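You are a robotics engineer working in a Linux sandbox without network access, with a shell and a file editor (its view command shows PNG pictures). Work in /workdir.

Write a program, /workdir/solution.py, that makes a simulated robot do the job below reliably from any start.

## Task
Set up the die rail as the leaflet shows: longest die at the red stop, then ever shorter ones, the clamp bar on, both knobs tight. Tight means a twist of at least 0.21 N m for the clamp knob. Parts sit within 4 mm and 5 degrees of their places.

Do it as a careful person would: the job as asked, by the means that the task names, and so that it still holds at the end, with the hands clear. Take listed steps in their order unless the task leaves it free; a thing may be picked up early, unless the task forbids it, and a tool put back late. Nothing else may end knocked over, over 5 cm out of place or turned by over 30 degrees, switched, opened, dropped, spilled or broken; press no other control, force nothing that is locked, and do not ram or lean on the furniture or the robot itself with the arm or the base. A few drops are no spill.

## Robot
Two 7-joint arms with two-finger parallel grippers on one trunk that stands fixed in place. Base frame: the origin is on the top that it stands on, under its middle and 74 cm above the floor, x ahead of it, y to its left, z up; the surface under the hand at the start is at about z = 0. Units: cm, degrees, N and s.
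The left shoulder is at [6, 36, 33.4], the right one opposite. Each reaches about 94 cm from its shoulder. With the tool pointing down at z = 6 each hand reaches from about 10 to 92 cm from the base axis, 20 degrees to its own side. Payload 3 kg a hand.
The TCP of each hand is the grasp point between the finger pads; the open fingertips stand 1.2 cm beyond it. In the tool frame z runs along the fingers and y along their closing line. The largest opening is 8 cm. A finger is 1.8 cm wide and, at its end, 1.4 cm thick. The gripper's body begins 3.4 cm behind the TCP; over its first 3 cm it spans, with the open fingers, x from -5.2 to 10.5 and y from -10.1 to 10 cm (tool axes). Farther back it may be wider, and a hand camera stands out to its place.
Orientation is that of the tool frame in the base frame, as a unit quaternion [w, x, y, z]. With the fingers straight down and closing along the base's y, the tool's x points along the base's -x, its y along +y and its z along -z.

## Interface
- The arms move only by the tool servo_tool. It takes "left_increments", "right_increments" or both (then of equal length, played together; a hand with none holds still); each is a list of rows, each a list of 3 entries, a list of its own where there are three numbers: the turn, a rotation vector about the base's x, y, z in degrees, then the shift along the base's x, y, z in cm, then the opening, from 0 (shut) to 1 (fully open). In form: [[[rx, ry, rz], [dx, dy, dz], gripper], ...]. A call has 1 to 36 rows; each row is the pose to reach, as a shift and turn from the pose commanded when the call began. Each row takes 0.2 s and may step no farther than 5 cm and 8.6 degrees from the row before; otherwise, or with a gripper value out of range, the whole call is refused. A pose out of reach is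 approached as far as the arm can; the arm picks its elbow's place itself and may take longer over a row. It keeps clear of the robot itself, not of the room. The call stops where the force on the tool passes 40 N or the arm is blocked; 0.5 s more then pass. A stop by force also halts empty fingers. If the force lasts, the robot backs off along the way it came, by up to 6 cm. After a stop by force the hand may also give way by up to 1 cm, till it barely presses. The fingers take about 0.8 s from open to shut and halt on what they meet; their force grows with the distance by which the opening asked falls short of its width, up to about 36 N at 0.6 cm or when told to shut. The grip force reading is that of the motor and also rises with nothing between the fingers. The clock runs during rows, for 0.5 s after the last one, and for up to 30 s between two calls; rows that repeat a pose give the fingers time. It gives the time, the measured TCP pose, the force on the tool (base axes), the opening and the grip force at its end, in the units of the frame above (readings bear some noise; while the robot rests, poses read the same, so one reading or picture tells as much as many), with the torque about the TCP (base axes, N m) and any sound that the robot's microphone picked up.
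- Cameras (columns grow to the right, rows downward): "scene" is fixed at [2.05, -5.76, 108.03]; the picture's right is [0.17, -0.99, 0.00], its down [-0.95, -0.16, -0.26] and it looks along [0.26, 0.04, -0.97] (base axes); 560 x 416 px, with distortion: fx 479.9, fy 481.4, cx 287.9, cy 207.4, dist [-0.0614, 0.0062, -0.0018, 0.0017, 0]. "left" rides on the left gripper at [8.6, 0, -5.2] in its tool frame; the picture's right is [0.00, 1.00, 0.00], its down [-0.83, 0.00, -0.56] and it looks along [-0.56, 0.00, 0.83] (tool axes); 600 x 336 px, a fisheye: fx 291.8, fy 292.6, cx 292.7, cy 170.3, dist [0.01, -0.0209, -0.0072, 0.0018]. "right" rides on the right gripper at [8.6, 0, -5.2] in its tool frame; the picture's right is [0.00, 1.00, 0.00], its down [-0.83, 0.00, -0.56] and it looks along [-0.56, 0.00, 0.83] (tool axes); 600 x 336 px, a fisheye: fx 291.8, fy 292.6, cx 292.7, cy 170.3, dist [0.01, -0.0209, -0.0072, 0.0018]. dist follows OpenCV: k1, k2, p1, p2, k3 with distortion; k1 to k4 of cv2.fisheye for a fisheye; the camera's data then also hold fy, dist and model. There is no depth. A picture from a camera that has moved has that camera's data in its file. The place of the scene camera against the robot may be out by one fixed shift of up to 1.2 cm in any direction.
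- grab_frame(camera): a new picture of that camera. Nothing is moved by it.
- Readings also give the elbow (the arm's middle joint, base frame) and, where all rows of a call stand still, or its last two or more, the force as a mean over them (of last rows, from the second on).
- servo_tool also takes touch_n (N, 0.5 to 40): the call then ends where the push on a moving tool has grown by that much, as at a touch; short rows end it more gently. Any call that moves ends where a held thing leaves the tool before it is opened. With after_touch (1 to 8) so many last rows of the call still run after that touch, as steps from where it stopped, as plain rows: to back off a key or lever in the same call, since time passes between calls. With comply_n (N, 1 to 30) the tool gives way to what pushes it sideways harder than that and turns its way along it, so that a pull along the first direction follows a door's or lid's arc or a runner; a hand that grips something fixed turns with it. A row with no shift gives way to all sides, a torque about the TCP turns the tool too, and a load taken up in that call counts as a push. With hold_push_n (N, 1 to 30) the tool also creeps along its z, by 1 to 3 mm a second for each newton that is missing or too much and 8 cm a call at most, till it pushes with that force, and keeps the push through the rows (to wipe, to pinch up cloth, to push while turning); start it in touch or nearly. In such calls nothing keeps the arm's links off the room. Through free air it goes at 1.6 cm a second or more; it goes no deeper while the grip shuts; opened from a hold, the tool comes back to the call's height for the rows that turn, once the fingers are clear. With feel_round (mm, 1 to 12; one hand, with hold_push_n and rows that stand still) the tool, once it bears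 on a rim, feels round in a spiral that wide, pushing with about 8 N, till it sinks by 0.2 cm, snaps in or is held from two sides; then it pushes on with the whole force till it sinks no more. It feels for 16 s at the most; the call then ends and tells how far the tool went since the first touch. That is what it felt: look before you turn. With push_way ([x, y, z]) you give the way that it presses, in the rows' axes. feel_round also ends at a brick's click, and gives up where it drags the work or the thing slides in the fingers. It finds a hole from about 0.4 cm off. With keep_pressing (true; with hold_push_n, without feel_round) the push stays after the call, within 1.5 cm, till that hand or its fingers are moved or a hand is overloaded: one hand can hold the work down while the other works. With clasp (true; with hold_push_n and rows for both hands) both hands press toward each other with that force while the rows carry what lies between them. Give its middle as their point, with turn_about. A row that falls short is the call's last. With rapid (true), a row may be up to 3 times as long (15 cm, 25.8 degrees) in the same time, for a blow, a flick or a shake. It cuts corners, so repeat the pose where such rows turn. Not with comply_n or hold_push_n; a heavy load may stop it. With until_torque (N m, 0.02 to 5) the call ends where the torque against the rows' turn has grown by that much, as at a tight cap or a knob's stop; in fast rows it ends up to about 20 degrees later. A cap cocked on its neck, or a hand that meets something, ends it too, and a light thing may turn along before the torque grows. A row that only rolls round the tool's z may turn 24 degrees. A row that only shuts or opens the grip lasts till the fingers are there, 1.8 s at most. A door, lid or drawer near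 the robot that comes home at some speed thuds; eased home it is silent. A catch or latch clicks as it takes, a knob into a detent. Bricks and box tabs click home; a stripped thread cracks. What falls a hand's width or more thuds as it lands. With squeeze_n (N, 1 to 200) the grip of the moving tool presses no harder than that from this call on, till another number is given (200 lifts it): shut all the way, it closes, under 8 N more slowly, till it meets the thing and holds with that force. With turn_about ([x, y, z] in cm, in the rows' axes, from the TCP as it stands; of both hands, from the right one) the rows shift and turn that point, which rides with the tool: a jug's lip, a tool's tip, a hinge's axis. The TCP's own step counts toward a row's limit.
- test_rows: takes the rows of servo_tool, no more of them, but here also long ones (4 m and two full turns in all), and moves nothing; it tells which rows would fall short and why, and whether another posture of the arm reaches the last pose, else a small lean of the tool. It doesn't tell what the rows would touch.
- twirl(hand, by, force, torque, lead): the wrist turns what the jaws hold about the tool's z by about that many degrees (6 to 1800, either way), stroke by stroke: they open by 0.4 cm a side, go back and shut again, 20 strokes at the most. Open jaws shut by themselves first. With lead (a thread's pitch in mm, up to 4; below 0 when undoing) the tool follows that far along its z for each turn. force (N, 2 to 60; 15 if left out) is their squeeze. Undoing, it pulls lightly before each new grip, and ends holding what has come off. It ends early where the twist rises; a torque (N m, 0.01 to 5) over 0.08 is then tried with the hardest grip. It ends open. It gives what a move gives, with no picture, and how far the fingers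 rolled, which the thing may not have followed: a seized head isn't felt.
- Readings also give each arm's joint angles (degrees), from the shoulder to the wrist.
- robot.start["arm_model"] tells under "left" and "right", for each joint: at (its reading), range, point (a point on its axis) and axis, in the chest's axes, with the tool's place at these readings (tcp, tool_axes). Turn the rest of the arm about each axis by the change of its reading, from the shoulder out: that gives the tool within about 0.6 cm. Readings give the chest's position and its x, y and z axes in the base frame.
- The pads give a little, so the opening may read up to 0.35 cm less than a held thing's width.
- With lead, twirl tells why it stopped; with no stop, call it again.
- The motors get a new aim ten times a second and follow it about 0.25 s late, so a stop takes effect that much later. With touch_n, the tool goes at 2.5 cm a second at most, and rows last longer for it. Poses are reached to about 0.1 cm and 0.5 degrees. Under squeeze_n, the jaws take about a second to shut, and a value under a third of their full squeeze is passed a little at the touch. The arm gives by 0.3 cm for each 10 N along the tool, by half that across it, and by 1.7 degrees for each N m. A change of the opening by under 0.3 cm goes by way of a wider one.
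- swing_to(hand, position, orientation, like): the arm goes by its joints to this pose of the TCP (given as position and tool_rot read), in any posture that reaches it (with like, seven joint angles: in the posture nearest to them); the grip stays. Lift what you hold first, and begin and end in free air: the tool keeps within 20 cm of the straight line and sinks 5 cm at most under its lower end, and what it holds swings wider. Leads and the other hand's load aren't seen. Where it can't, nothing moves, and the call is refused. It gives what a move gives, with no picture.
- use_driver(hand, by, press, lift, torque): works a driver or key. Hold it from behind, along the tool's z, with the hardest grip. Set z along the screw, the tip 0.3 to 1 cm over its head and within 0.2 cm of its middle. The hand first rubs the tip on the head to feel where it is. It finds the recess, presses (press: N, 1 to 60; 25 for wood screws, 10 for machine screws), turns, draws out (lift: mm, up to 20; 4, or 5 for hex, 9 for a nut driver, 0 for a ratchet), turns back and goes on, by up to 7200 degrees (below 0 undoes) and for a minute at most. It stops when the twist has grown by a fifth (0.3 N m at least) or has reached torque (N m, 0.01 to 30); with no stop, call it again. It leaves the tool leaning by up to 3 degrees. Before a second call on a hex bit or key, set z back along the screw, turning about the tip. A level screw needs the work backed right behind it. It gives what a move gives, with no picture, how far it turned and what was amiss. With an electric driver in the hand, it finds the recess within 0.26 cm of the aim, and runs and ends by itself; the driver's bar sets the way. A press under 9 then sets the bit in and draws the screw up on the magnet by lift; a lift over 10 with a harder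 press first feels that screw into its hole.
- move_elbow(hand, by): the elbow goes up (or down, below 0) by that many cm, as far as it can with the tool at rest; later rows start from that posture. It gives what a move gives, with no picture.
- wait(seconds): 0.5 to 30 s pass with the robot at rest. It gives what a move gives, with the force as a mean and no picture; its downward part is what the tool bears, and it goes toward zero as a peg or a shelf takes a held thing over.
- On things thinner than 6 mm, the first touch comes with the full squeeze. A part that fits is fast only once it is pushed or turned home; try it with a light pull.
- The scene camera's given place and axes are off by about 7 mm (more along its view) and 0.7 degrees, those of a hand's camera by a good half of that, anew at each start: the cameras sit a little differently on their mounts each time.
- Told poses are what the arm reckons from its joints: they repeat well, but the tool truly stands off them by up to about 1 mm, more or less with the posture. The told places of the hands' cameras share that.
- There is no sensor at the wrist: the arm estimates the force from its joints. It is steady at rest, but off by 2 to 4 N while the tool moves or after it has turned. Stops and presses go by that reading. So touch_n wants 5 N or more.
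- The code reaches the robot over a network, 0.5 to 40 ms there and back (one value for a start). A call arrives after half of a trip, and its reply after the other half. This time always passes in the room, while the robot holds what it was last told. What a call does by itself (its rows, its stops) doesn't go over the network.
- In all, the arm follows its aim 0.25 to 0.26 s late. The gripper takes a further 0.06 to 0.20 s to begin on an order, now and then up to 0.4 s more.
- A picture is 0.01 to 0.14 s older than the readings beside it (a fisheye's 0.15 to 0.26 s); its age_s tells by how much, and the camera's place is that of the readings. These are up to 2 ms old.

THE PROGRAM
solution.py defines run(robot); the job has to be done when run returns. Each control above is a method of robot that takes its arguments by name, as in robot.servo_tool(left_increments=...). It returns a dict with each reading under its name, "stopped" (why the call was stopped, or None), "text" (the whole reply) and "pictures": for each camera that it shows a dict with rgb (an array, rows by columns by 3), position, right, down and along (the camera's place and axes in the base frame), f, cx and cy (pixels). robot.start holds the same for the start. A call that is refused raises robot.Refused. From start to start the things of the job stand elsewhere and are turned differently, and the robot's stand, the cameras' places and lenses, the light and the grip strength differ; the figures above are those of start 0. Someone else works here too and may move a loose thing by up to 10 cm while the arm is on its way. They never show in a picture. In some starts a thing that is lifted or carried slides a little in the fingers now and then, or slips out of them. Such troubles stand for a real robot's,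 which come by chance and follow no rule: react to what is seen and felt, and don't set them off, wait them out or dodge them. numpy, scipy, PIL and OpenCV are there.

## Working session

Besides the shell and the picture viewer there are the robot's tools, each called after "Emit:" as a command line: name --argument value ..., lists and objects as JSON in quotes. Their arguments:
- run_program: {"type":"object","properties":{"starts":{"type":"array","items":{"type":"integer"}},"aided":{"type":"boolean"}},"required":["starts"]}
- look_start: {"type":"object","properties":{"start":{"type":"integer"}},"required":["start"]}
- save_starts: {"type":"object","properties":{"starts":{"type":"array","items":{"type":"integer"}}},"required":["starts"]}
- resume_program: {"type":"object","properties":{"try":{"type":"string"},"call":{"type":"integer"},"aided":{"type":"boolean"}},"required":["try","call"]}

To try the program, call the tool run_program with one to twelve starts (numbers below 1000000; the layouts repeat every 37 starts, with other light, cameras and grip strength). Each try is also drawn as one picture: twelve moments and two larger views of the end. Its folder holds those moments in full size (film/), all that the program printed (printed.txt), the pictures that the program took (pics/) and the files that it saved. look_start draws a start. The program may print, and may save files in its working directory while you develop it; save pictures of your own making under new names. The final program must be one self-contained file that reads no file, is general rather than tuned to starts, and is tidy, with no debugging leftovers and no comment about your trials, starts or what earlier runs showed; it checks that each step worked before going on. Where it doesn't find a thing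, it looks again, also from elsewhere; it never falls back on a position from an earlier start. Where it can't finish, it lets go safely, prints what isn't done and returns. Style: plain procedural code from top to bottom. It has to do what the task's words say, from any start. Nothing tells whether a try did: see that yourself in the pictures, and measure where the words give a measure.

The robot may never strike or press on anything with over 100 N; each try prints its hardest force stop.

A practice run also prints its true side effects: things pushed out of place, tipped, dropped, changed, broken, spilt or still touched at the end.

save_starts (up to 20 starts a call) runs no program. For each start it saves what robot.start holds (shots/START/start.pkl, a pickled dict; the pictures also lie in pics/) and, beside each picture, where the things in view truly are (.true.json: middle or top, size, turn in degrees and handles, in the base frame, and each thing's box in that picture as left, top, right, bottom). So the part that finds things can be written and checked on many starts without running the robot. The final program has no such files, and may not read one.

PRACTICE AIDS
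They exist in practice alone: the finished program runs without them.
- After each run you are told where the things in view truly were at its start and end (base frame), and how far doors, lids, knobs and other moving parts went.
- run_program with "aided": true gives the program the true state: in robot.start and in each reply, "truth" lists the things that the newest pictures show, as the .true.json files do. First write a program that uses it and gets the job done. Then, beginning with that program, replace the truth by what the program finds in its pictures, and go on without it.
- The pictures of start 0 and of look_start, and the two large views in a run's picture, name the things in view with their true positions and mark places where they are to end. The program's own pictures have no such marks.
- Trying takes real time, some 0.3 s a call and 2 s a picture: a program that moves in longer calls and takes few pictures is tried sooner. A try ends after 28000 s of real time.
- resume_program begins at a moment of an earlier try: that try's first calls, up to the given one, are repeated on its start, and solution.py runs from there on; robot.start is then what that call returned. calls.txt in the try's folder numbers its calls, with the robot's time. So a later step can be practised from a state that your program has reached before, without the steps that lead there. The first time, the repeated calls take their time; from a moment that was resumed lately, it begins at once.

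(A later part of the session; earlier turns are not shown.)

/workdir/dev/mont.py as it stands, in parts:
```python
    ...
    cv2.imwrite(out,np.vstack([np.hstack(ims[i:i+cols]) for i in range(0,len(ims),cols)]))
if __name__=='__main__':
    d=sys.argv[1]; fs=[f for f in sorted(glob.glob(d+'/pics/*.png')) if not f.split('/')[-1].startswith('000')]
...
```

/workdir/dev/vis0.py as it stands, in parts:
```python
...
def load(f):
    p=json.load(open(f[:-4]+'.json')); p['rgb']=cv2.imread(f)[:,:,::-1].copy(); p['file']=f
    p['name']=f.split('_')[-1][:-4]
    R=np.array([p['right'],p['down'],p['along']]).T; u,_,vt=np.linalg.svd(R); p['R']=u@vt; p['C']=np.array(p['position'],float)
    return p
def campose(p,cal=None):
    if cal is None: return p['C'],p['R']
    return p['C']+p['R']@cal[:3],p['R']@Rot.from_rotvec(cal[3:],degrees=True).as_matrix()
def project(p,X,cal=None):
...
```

View /workdir/dev/v.png

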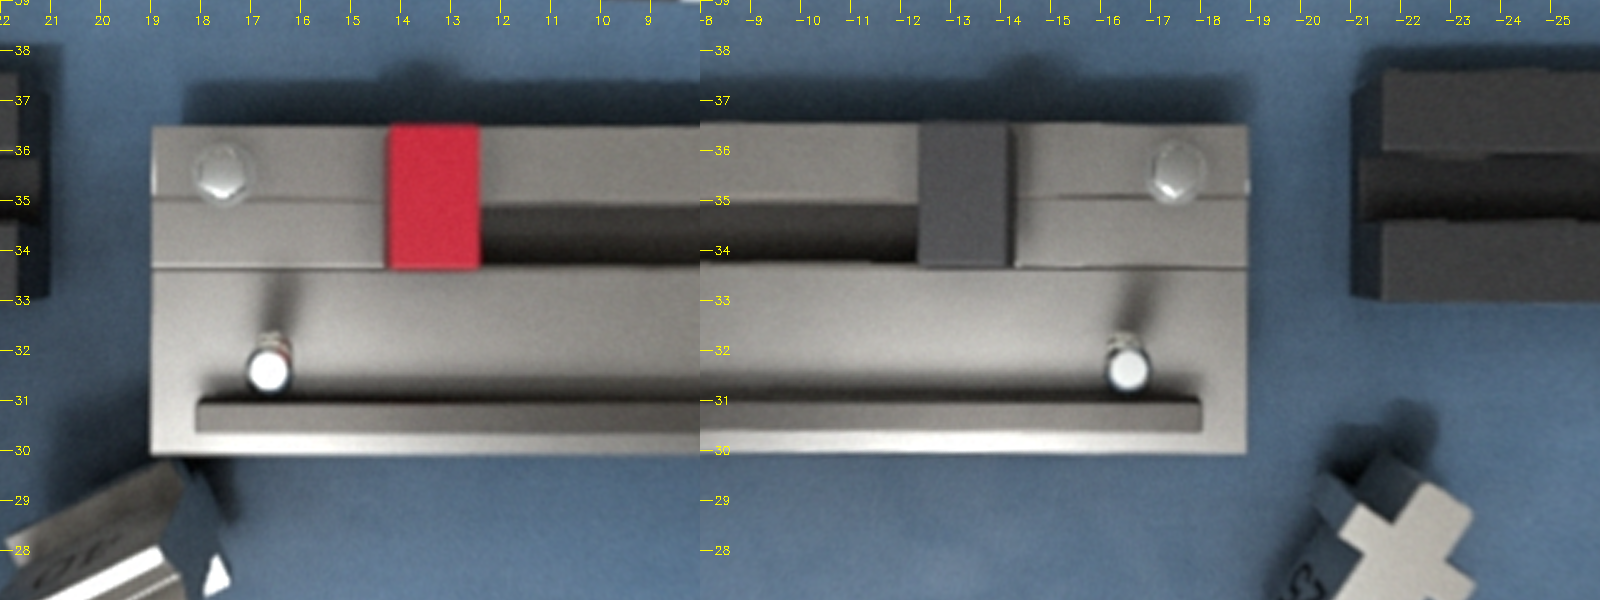

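```bash
cd /workdir/dev; cat > meas.py <<'E'
from vis0 import *
from scipy.optimize import least_squares
import pickle
def box_edges(lo,hi,bottom=True):
    E=[]
    for ax in range(3):
        a,b=[i for i in range(3) if i!=ax]
        for u in (lo,hi):
            for v in (lo,hi):
                A=np.zeros(3);B=np.zeros(3);A[ax]=lo[ax];B[ax]=hi[ax];A[a]=B[a]=u[a];A[b]=B[b]=v[b]
                E.append((A,B))
    return E
def hidden(P,C,boxes,eps=.02):
    d=C-P; out=np.zeros(len(P),bool)
    with np.errstate(all='ignore'):
      for lo,hi in boxes:
        t0=(np.array(lo)+eps-P)/d; t1=(np.array(hi)-eps-P)/d
        a=np.minimum(t0,t1).max(1); b=np.maximum(t0,t1).min(1)
        out|=(a<b)&(b>0)
    return out
def yawm(a): return Rot.from_euler('z',a,degrees=True).as_matrix()
def rail(g):
    H=g['H'];L=g['L'];E=[];s=g['slot']
    for z in (H,):
        E+=[((g['xf'],-L,z),(g['xf'],L,z)),((g['xb'],-L,z),(g['xb'],L,z)),((g['xf'],-L,z),(g['xb'],-L,z)),((g['xf'],L,z),(g['xb'],L,z))]
    for x in (-s,s): E.append(((x,-12,H),(x,12,H)))
    B=[((g['xf'],-L,0),(-s,L,H)),((s,-L,0),(g['xb'],L,H))]
    for sg in (1,-1):
        k='r' if sg>0 else 'g'
        ys=sorted([sg*g['in'+k],sg*g['out'+k]]); b=((g['s0'],ys[0],H),(g['s1'],ys[1],H+g['sh'])); B.append(b); E+=box_edges(*b)
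    b=((g['r0'],-g['rl'],H),(g['r1'],g['rl'],H+g['rh'])); B.append(b); E+=box_edges(*b)
    E+=[((g['xf'],-L,g['z0']),(g['xf'],L,g['z0']))]
    return np.array(E,float),B,yawm(g['yaw']),np.array([g['x'],g['y'],0])
def die(g,L):
    t=g['tang'];f=g['fl'];b=g['body'];z1=g['z1'];z2=g['z2'];H=g['dh'];v=g['v'];c=g['ch']
    half=[(t-c,0),(t,g['chz']),(t,z1),(f,z1),(f,z2),(b,z2),(b,H),(v,H)]
    P=half+[(0,H-g['vd'])]+[(-a,z) for a,z in half[::-1]]
    E=[]
    for i,(a,z) in enumerate(P):
        a2,zz=P[(i+1)%len(P)]
        E+=[((-L/2,a,z),(L/2,a,z)),((-L/2,a,z),(-L/2,a2,zz)),((L/2,a,z),(L/2,a2,zz))]
    B=[((-L/2,-t,g['chz']),(L/2,t,z1+.1)),((-L/2,-f,z1),(L/2,f,z2)),((-L/2,-b,z1),(L/2,b,H-g['vd'])),((-L/2,v,z1),(L/2,b,H)),((-L/2,-b,z1),(L/2,-v,H)),((-L/2,-t+c,0),(L/2,t-c,z1))]
    return np.array(E,float),B
def d40(g): return (*die(g,4.),yawm(g['a40']),np.array([g['x40'],g['y40'],0]))
def d70(g): return (*die(g,7.),yawm(g['a70']),np.array([g['x70'],g['y70'],0]))
def d25(g):
    R=yawm(g['a25'])@Rot.from_euler('y',90,degrees=True).as_matrix()
    return (*die(g,2.5),R,np.array([g['x25'],g['y25'],1.25])-R@[0,0,2.6])
def cal(g,n): return np.array([g[n[0]+'c%d'%i] for i in range(6)])
def measure(p,c,model,rng,others=()):
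    E,B,R,t=model; C,_=campose(p,c)
    n=np.maximum(1,(np.linalg.norm(E[:,1]-E[:,0],axis=1)/.25).astype(int))
    idx=np.repeat(np.arange(len(E)),n); fr=np.concatenate([(np.arange(k)+.5)/k for k in n])
    P=E[idx,0]+fr[:,None]*(E[idx,1]-E[idx,0]); ok=~hidden(P,(C-t)@R,B)
    W=P@R.T+t
    for _,B2,R2,t2 in others: ok&=~hidden((W-t2)@R2,(C-t2)@R2,B2,-.1)
    T=(E[idx,1]-E[idx,0])@R.T; T/=np.linalg.norm(T,axis=1)[:,None]
    uv=project(p,W,c); tg=project(p,W+.01*T,c)-uv; ln=np.linalg.norm(tg,axis=1); tg/=ln[:,None]; nr=tg[:,::-1]*[1,-1]
    ok&=(np.hypot(uv[:,0]-293,uv[:,1]-170)<290)&(uv[:,1]>6)&(uv[:,1]<250)&(np.linalg.norm(W-C,axis=1)<27)&(ln>.04)
    from scipy.spatial import cKDTree
    i=np.where(ok)[0]
    if len(i)<3: return None
    pr=cKDTree(uv[i]).query_pairs(3.,output_type='ndarray'); pr=pr[idx[i[pr[:,0]]]!=idx[i[pr[:,1]]]]; ok[i[pr.ravel()]]=False
    idx,fr,uv,tg,nr=[a[ok] for a in (idx,fr,uv,tg,nr)]
    if len(idx)<3: return None
    s=np.arange(-rng-1,rng+1.01,.25); im=p['rgb'].astype(np.float32)
    Q=uv[:,None,None]+s[None,:,None,None]*nr[:,None,None]+np.array([-1,0,1])[None,None,:,None]*tg[:,None,None]
    pr=np.stack([map_coordinates(im[:,:,k],[Q[...,1],Q[...,0]],order=1,mode='nearest').mean(2) for k in range(3)],-1)
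    from scipy.ndimage import gaussian_filter1d
    gr=np.linalg.norm(gaussian_filter1d(pr,2.5,axis=1,order=1),axis=2)*4
    gr[:,:4]=0;gr[:,-4:]=0
    j=gr.argmax(1); a=np.arange(len(j)); good=(gr[a,j]>4)&(j>4)&(j<len(s)-5); j=np.clip(j,1,len(s)-2)
    off=s[j]+.25*.5*(gr[a,j-1]-gr[a,j+1])/(gr[a,j-1]-2*gr[a,j]+gr[a,j+1]-1e-9)
    return idx[good],fr[good],(uv+off[:,None]*nr)[good],nr[good]
def fit(g,free,pics,models,sched):
    for rng in sched:
        M=[m(g) for m in models]
        obs=[(p,k,measure(p,cal(g,p['name']),M[k],rng,[M[j] for j in range(len(M)) if j!=k])) for p in pics for k in range(len(M))]
        obs=[o for o in obs if o[2] is not None]
        x0=np.array([g[k] for k in free])
        def res(x):
            h=dict(g); h.update(zip(free,x)); M=[m(h) for m in models]; r=[(x-x0)*3]
            for p,k,(idx,fr,uv,nr) in obs:
                E,B,R,t=M[k]; P=(E[idx,0]+fr[:,None]*(E[idx,1]-E[idx,0]))@R.T+t
                r.append(((project(p,P,cal(h,p['name']))-uv)*nr).sum(1))
            return np.concatenate(r)
        s=least_squares(res,x0,loss='cauchy',f_scale=max(.7,rng/4),max_nfev=8); g.update(zip(free,s.x))
        print(rng,len(s.fun),np.median(np.abs(s.fun)).round(2))
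    return obs
def draw(p,g,models,sc=3):
    im=cv2.resize(p['rgb'],None,fx=sc,fy=sc,interpolation=cv2.INTER_CUBIC); c=cal(g,p['name'])
    for m in models:
        E,B,R,t=m(g); n=np.maximum(2,(np.linalg.norm(E[:,1]-E[:,0],axis=1)/.15).astype(int)); P=np.concatenate([np.linspace(e[0],e[1],k) for e,k in zip(E,n)])
        P=P[~hidden(P,(campose(p,c)[0]-t)@R,B)]
        for u in (project(p,P@R.T+t,c)+.5)*sc-.5: cv2.circle(im,tuple(int(round(a)) for a in u),1,(0,255,0),-1)
    return im[::-1,::-1,::-1]
P4=[load(f) for f in sorted(glob.glob('../runs/004_start0/pics/*_left.png'))]
P5=[load(f) for f in sorted(glob.glob('../runs/005_start0/pics/*.png')) if '000' not in f]
pics=[P4[i] for i in (7,8,9,10,11,12,13,14,18)]+[P5[i] for i in (7,8,10,11,12,13,14,15,16,17,20)]
if __name__=='__main__':
    g=dict(x=34.35,y=0,yaw=0,H=3.4,L=19,xf=-4.45,xb=2.15,slot=.65,inr=12.55,outr=14.15,ing=12.55,outg=14.15,s0=-.65,s1=2.15,sh=1.6,r0=-3.75,r1=-3.15,rl=18,rh=.7,z0=0)
    g.update(tang=.62,fl=1.5,body=.8,z1=1.2,z2=1.9,dh=5.2,v=.5,vd=.5,ch=.1,chz=.1,a40=116,x40=26.9,y40=19.9,a70=118,x70=23.1,y70=32.1,a25=-113,x25=26.3,y25=-21.9)
    for n in 'lr':
        for i in range(6): g[n+'c%d'%i]=0.
    cs=[k for k in g if k[1:2]=='c' and k[0] in 'lr']
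    fit(g,cs+['x','y','H','L','sh'],pics,[rail],[8,8,6,6,4,4])
    fit(g,cs+list(g)[:20],pics,[rail],[4,3,3,2,2])
    print({k:round(float(v),2) for k,v in g.items()})
    pickle.dump(g,open('g.pkl','wb'))
    cv2.imwrite('v.png',np.vstack([draw(p,g,[rail,d40,d25]) for p in (P5[11],P5[16])]))
E
time python3 meas.py
```

```text
8 9685 1.71
8 10341 1.62
6 10047 1.25
6 10001 1.22
4 9640 0.85
4 9661 0.87
4 9660 0.53
3 9966 0.45
3 10423 0.44
2 10017 0.38
2 10174 0.38
{'x': 33.97, 'y': -0.03, 'yaw': 0.09, 'H': 2.98, 'L': 19.03, 'xf': -4.46, 'xb': 2.24, 'slot': 0.65, 'inr': 12.67, 'outr': 14.3, 'ing': 12.66, 'outg': 14.29, 's0': -0.64, 's1': 2.03, 'sh': 1.36, 'r0': -3.8, 'r1': -3.26, 'rl': 18.01, 'rh': 0.91, 'z0': 0.11, 'tang': 0.62, 'fl': 1.5, 'body': 0.8, 'z1': 1.2, 'z2': 1.9, 'dh': 5.2, 'v': 0.5, 'vd': 0.5, 'ch': 0.1, 'chz': 0.1, 'a40': 116.0, 'x40': 26.9, 'y40': 19.9, 'a70': 118.0, 'x70': 23.1, 'y70': 32.1, 'a25': -113.0, 'x25': 26.3, 'y25': -21.9, 'lc0': -0.07, 'lc1': -0.24, 'lc2': 0.1, 'lc3': 0.49, 'lc4': 0.04, 'lc5': -0.26, 'rc0': 0.19, 'rc1': 0.01, 'rc2': 0.2, 'rc3': -0.12, 'rc4': 0.1, 'rc5': -0.07}
real	0m10.584s
user	0m15.781s
sys	0m0.208s
```

View /workdir/dev/v.png

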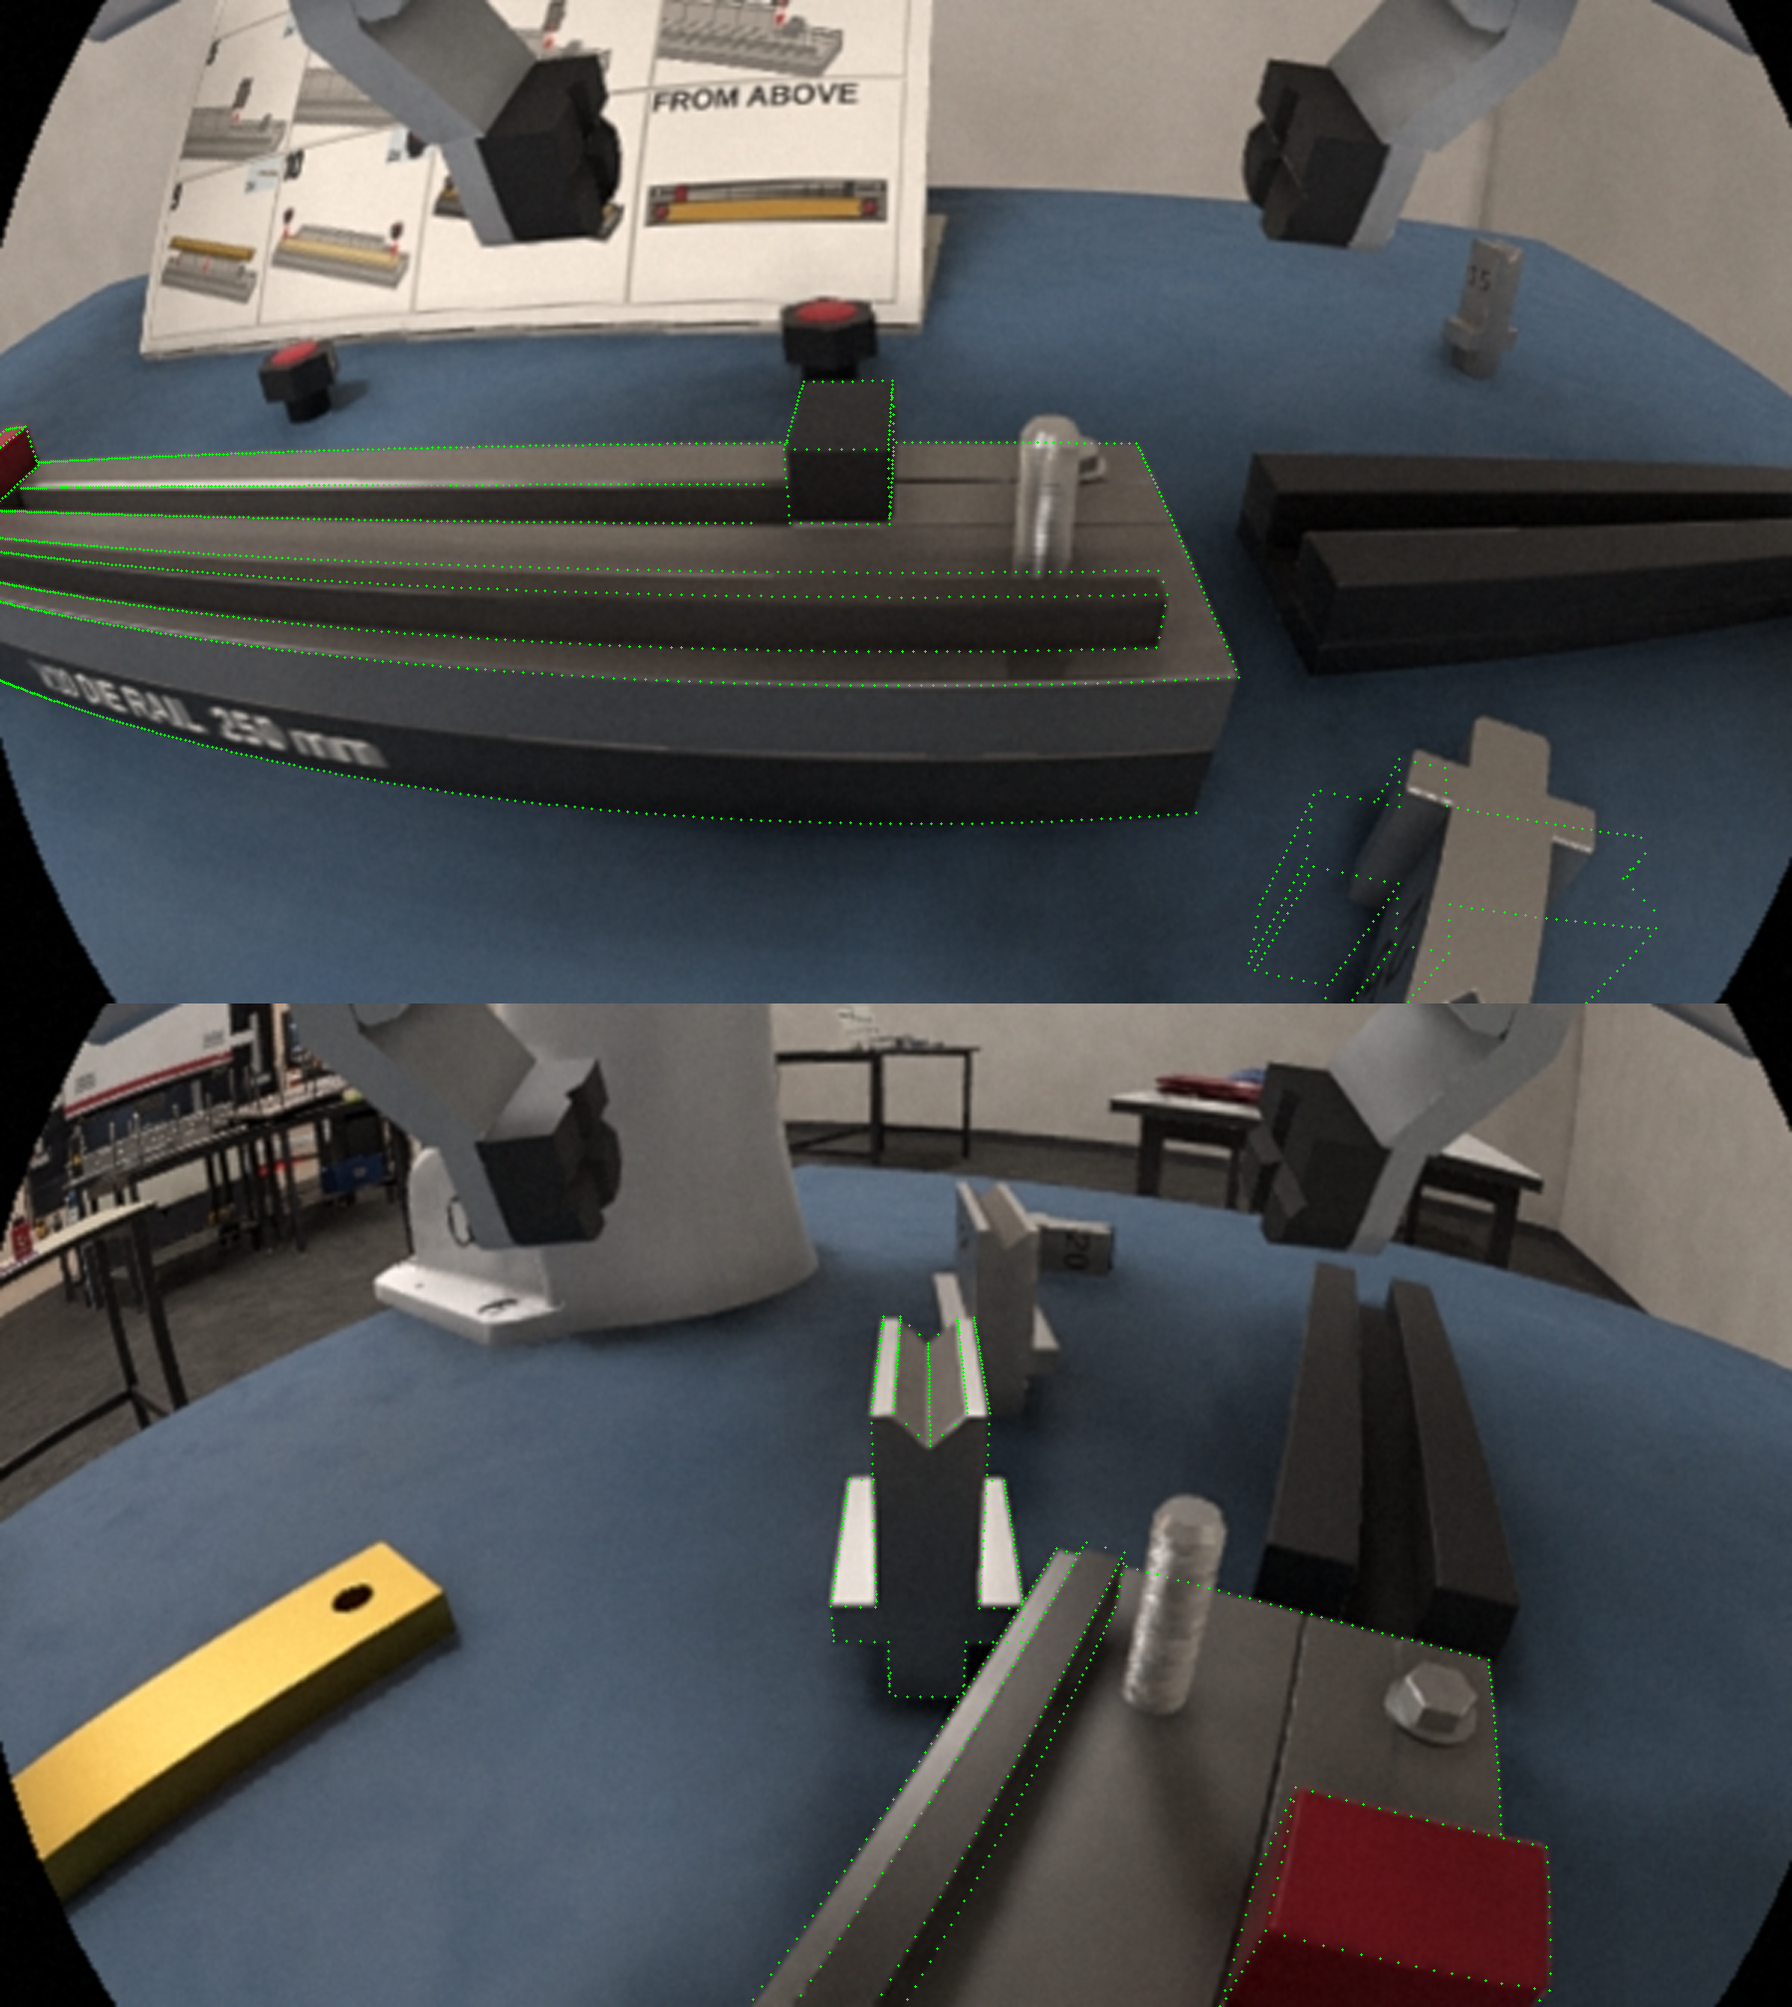

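```bash
cd /workdir/dev; cat > meas2.py <<'E'
from meas import *
import meas
g=pickle.load(open('g.pkl','rb')); g['a25']=157
# per picture shift from the rail alone
g0=dict(g)
for i,p in enumerate(pics):
    h=dict(g); n=p['name'][0]
    import io,contextlib
    with contextlib.redirect_stdout(io.StringIO()): fit(h,[n+'c0',n+'c1',n+'c2'],[p],[rail],[3,2,2])
    d=p['R']@(cal(h,n)-cal(g,n))[:3]; print(p['file'][-13:],d.round(3)); p['C']=p['C']+d
fit(g,list(g)[:20],pics,[rail],[2,2,2])
fit(g,['a40','x40','y40','a25','x25','y25','a70','x70','y70'],pics,[d40,d25,d70],[4,3,2])
fit(g,['a40','x40','y40','a25','x25','y25','a70','x70','y70','tang','fl','body','z1','z2','dh','v','vd'],pics,[d40,d25,d70],[2,2,2])
print({k:round(float(v),2) for k,v in g.items()})
pickle.dump(g,open('g2.pkl','wb'))
def plane(p,o,u,v,w,h,res):
    a=np.arange(-w,w,res); b=np.arange(h,-h,-res); X=np.array(o)+a[None,:,None]*np.array(u)+b[:,None,None]*np.array(v)
    uv=project(p,X,cal(g,p['name'])).astype(np.float32); im=cv2.remap(p['rgb'],uv[...,0],uv[...,1],cv2.INTER_CUBIC)
    im=(255*(im/255.)**.6).astype(np.uint8)
    for k in np.arange(-4,4.1,.5):
        c=int(round((k+w)/res)); r=int(round((h-k)/res)); L=14 if k%1==0 else 7
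        cv2.line(im,(c,0),(c,L),(255,255,0)); cv2.line(im,(0,r),(L,r),(255,255,0))
        for k2 in np.arange(-4,4.1,.5): cv2.circle(im,(c,int(round((h-k2)/res))),1,(0,255,0),-1)
    return im[:,:,::-1]
R=yawm(g['a25'])
ims=[plane(P5[20],(g['x25']-1.5*R[0,0],g['y25']-1.5*R[1,0],2.5),R[:,1],R[:,0],2,2.5,.01),
 plane(P5[15],(31.6,16.5,5),(0,-1,0),(0,0,1),2,2.5,.01),plane(P5[11],(31.6,-16.5,5),(0,-1,0),(0,0,1),2,2.5,.01),plane(P5[14],(31.6,16.5,5),(1,0,0),(0,0,1),2,2.5,.01),
 plane(P5[18],(45,7.1,1),(1,0,0),(0,0,1),2,2.5,.01),plane(P4[19],(45,7.1,2.4),(0,-1,0),(1,0,0),2,2.5,.01),
 plane(P5[14],(15.1+16.5*np.cos(np.radians(83)),-2.4+16.5*np.sin(np.radians(83)),1),yawm(83)[:,1]*-1,yawm(83)[:,0],2,2.5,.01),plane(P4[11],(31.6,16.5,6.2),(0,-1,0),(1,0,0),2,2.5,.01)]
cv2.imwrite('v.png',np.vstack([np.hstack(ims[:4]),np.hstack(ims[4:])]))
E
time python3 meas2.py
```

```text
/019_left.png [ 0.001 -0.023  0.021]
/021_left.png [-0.005 -0.021  0.006]
/024_left.png [-0.054  0.005  0.057]
/026_left.png [ 0.009 -0.013 -0.007]
/028_left.png [0.008 0.006 0.014]
/031_left.png [ 0.03  -0.011 -0.064]
/033_left.png [0.066 0.071 0.096]
/036_left.png [-0.009 -0.012 -0.066]
/046_left.png [ 0.022 -0.046 -0.108]
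024_right.png [ 0.118 -0.082  0.112]
026_right.png [-0.009 -0.131 -0.034]
031_right.png [-0.025 -0.022 -0.051]
033_right.png [-0.033  0.037  0.047]
036_right.png [ 0.042 -0.02   0.047]
038_right.png [-0.033 -0.026 -0.036]
040_right.png [-0.003  0.095  0.034]
043_right.png [-0.028  0.024  0.006]
047_right.png [-0.003  0.006  0.001]
049_right.png [ 0.097  0.088 -0.023]
/062_left.png [ 0.039 -0.002 -0.172]
2 10818 0.26
2 10933 0.27
2 10977 0.27
4 2217 0.71
3 2301 0.59
2 2239 0.52
2 2246 0.47
2 2234 0.48
2 2249 0.48
{'x': 33.97, 'y': -0.03, 'yaw': 0.09, 'H': 2.99, 'L': 19.02, 'xf': -4.45, 'xb': 2.24, 'slot': 0.65, 'inr': 12.67, 'outr': 14.31, 'ing': 12.67, 'outg': 14.3, 's0': -0.64, 's1': 2.04, 'sh': 1.35, 'r0': -3.81, 'r1': -3.26, 'rl': 18.01, 'rh': 0.85, 'z0': 0.1, 'tang': 0.64, 'fl': 1.5, 'body': 0.79, 'z1': 1.22, 'z2': 2.0, 'dh': 5.21, 'v': 0.5, 'vd': 0.42, 'ch': 0.1, 'chz': 0.1, 'a40': 116.0, 'x40': 26.91, 'y40': 19.9, 'a70': 118.67, 'x70': 23.17, 'y70': 31.99, 'a25': 145.93, 'x25': 26.39, 'y25': -21.99, 'lc0': -0.07, 'lc1': -0.24, 'lc2': 0.1, 'lc3': 0.49, 'lc4': 0.04, 'lc5': -0.26, 'rc0': 0.19, 'rc1': 0.01, 'rc2': 0.2, 'rc3': -0.12, 'rc4': 0.1, 'rc5': -0.07}
real	0m6.035s
user	0m8.372s
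sys	0m0.187s
```

View /workdir/dev/v.png

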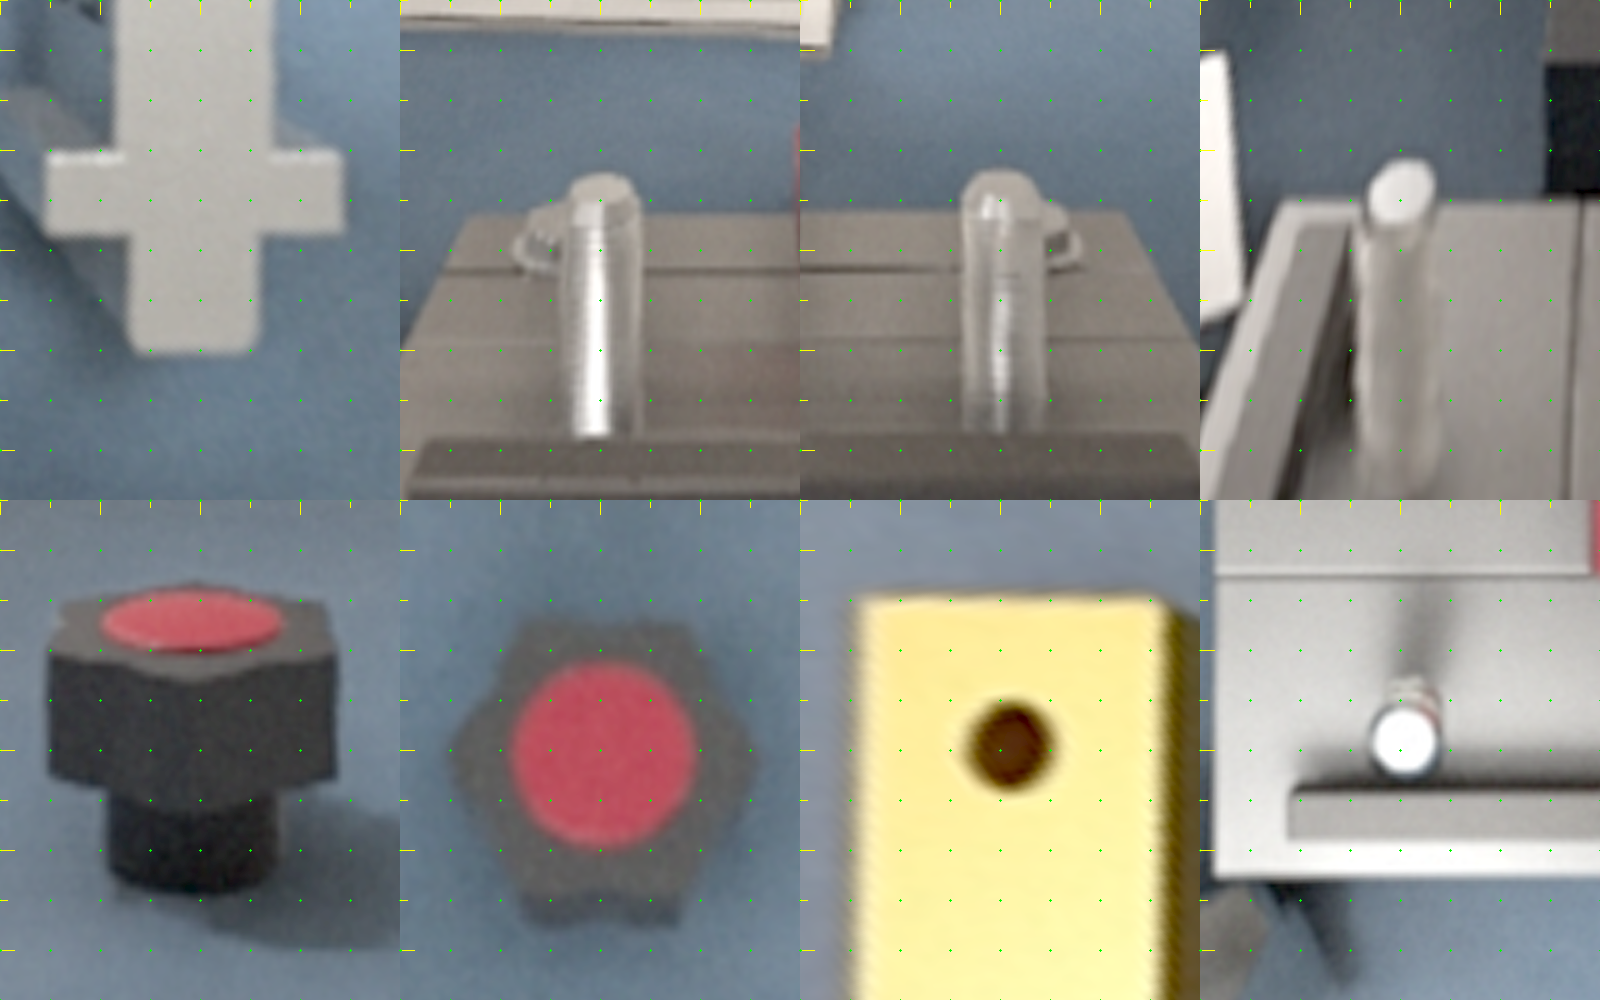

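```bash
cd /workdir/dev; cat > meas3.py <<'E'
from meas import *
g=pickle.load(open('g2.pkl','rb'))
def plane(p,o,u,v,w,h,res,st=1.):
    a=np.arange(-w,w,res); b=np.arange(h,-h,-res); X=np.array(o)+a[None,:,None]*np.array(u)+b[:,None,None]*np.array(v)
    uv=project(p,X,cal(g,p['name']) if p['name']!='scene' else None).astype(np.float32); im=cv2.remap(p['rgb'],uv[...,0],uv[...,1],cv2.INTER_CUBIC)
    im=(255*(im/255.)**.7).astype(np.uint8)
    for k in np.arange(-40,41):
        c=int(round((k*st+w)/res)); 
        for k2 in np.arange(-40,41): cv2.circle(im,(c,int(round((h-k2*st)/res))),2 if k%5==0 and k2%5==0 else 1,(255,0,0) if k==0 or k2==0 else (0,255,0),-1)
    return im[:,:,::-1]
if __name__=='__main__':
    ims=[plane(P5[0],(38,14,27),(1,0,0),(0,0,1),12,9,.03),plane(P5[3],(38,14,27),(1,0,0),(0,0,1),12,9,.03)]
    S=[load(f'../shots/{s}/pics/000_scene.png') for s in range(37)]
    print([ (i,np.round(p['C']).tolist()) for i,p in enumerate(S) if p['C'][2]<90])
    th=np.vstack([np.hstack([cv2.resize(S[i]['rgb'][:,:,::-1],(400,297)) for i in r]) for r in ((15,21,27,22),)])
    cv2.imwrite('v.png',np.vstack([np.hstack(ims),th]))
E
python3 meas3.py
```

```text
[(2, [24.0, -72.0, 75.0]), (4, [-10.0, 1.0, 87.0]), (6, [4.0, 79.0, 71.0]), (15, [24.0, 91.0, 50.0]), (17, [-25.0, 153.0, 82.0]), (21, [11.0, 89.0, 54.0]), (27, [11.0, 69.0, 68.0]), (34, [-10.0, 0.0, 87.0])]
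```

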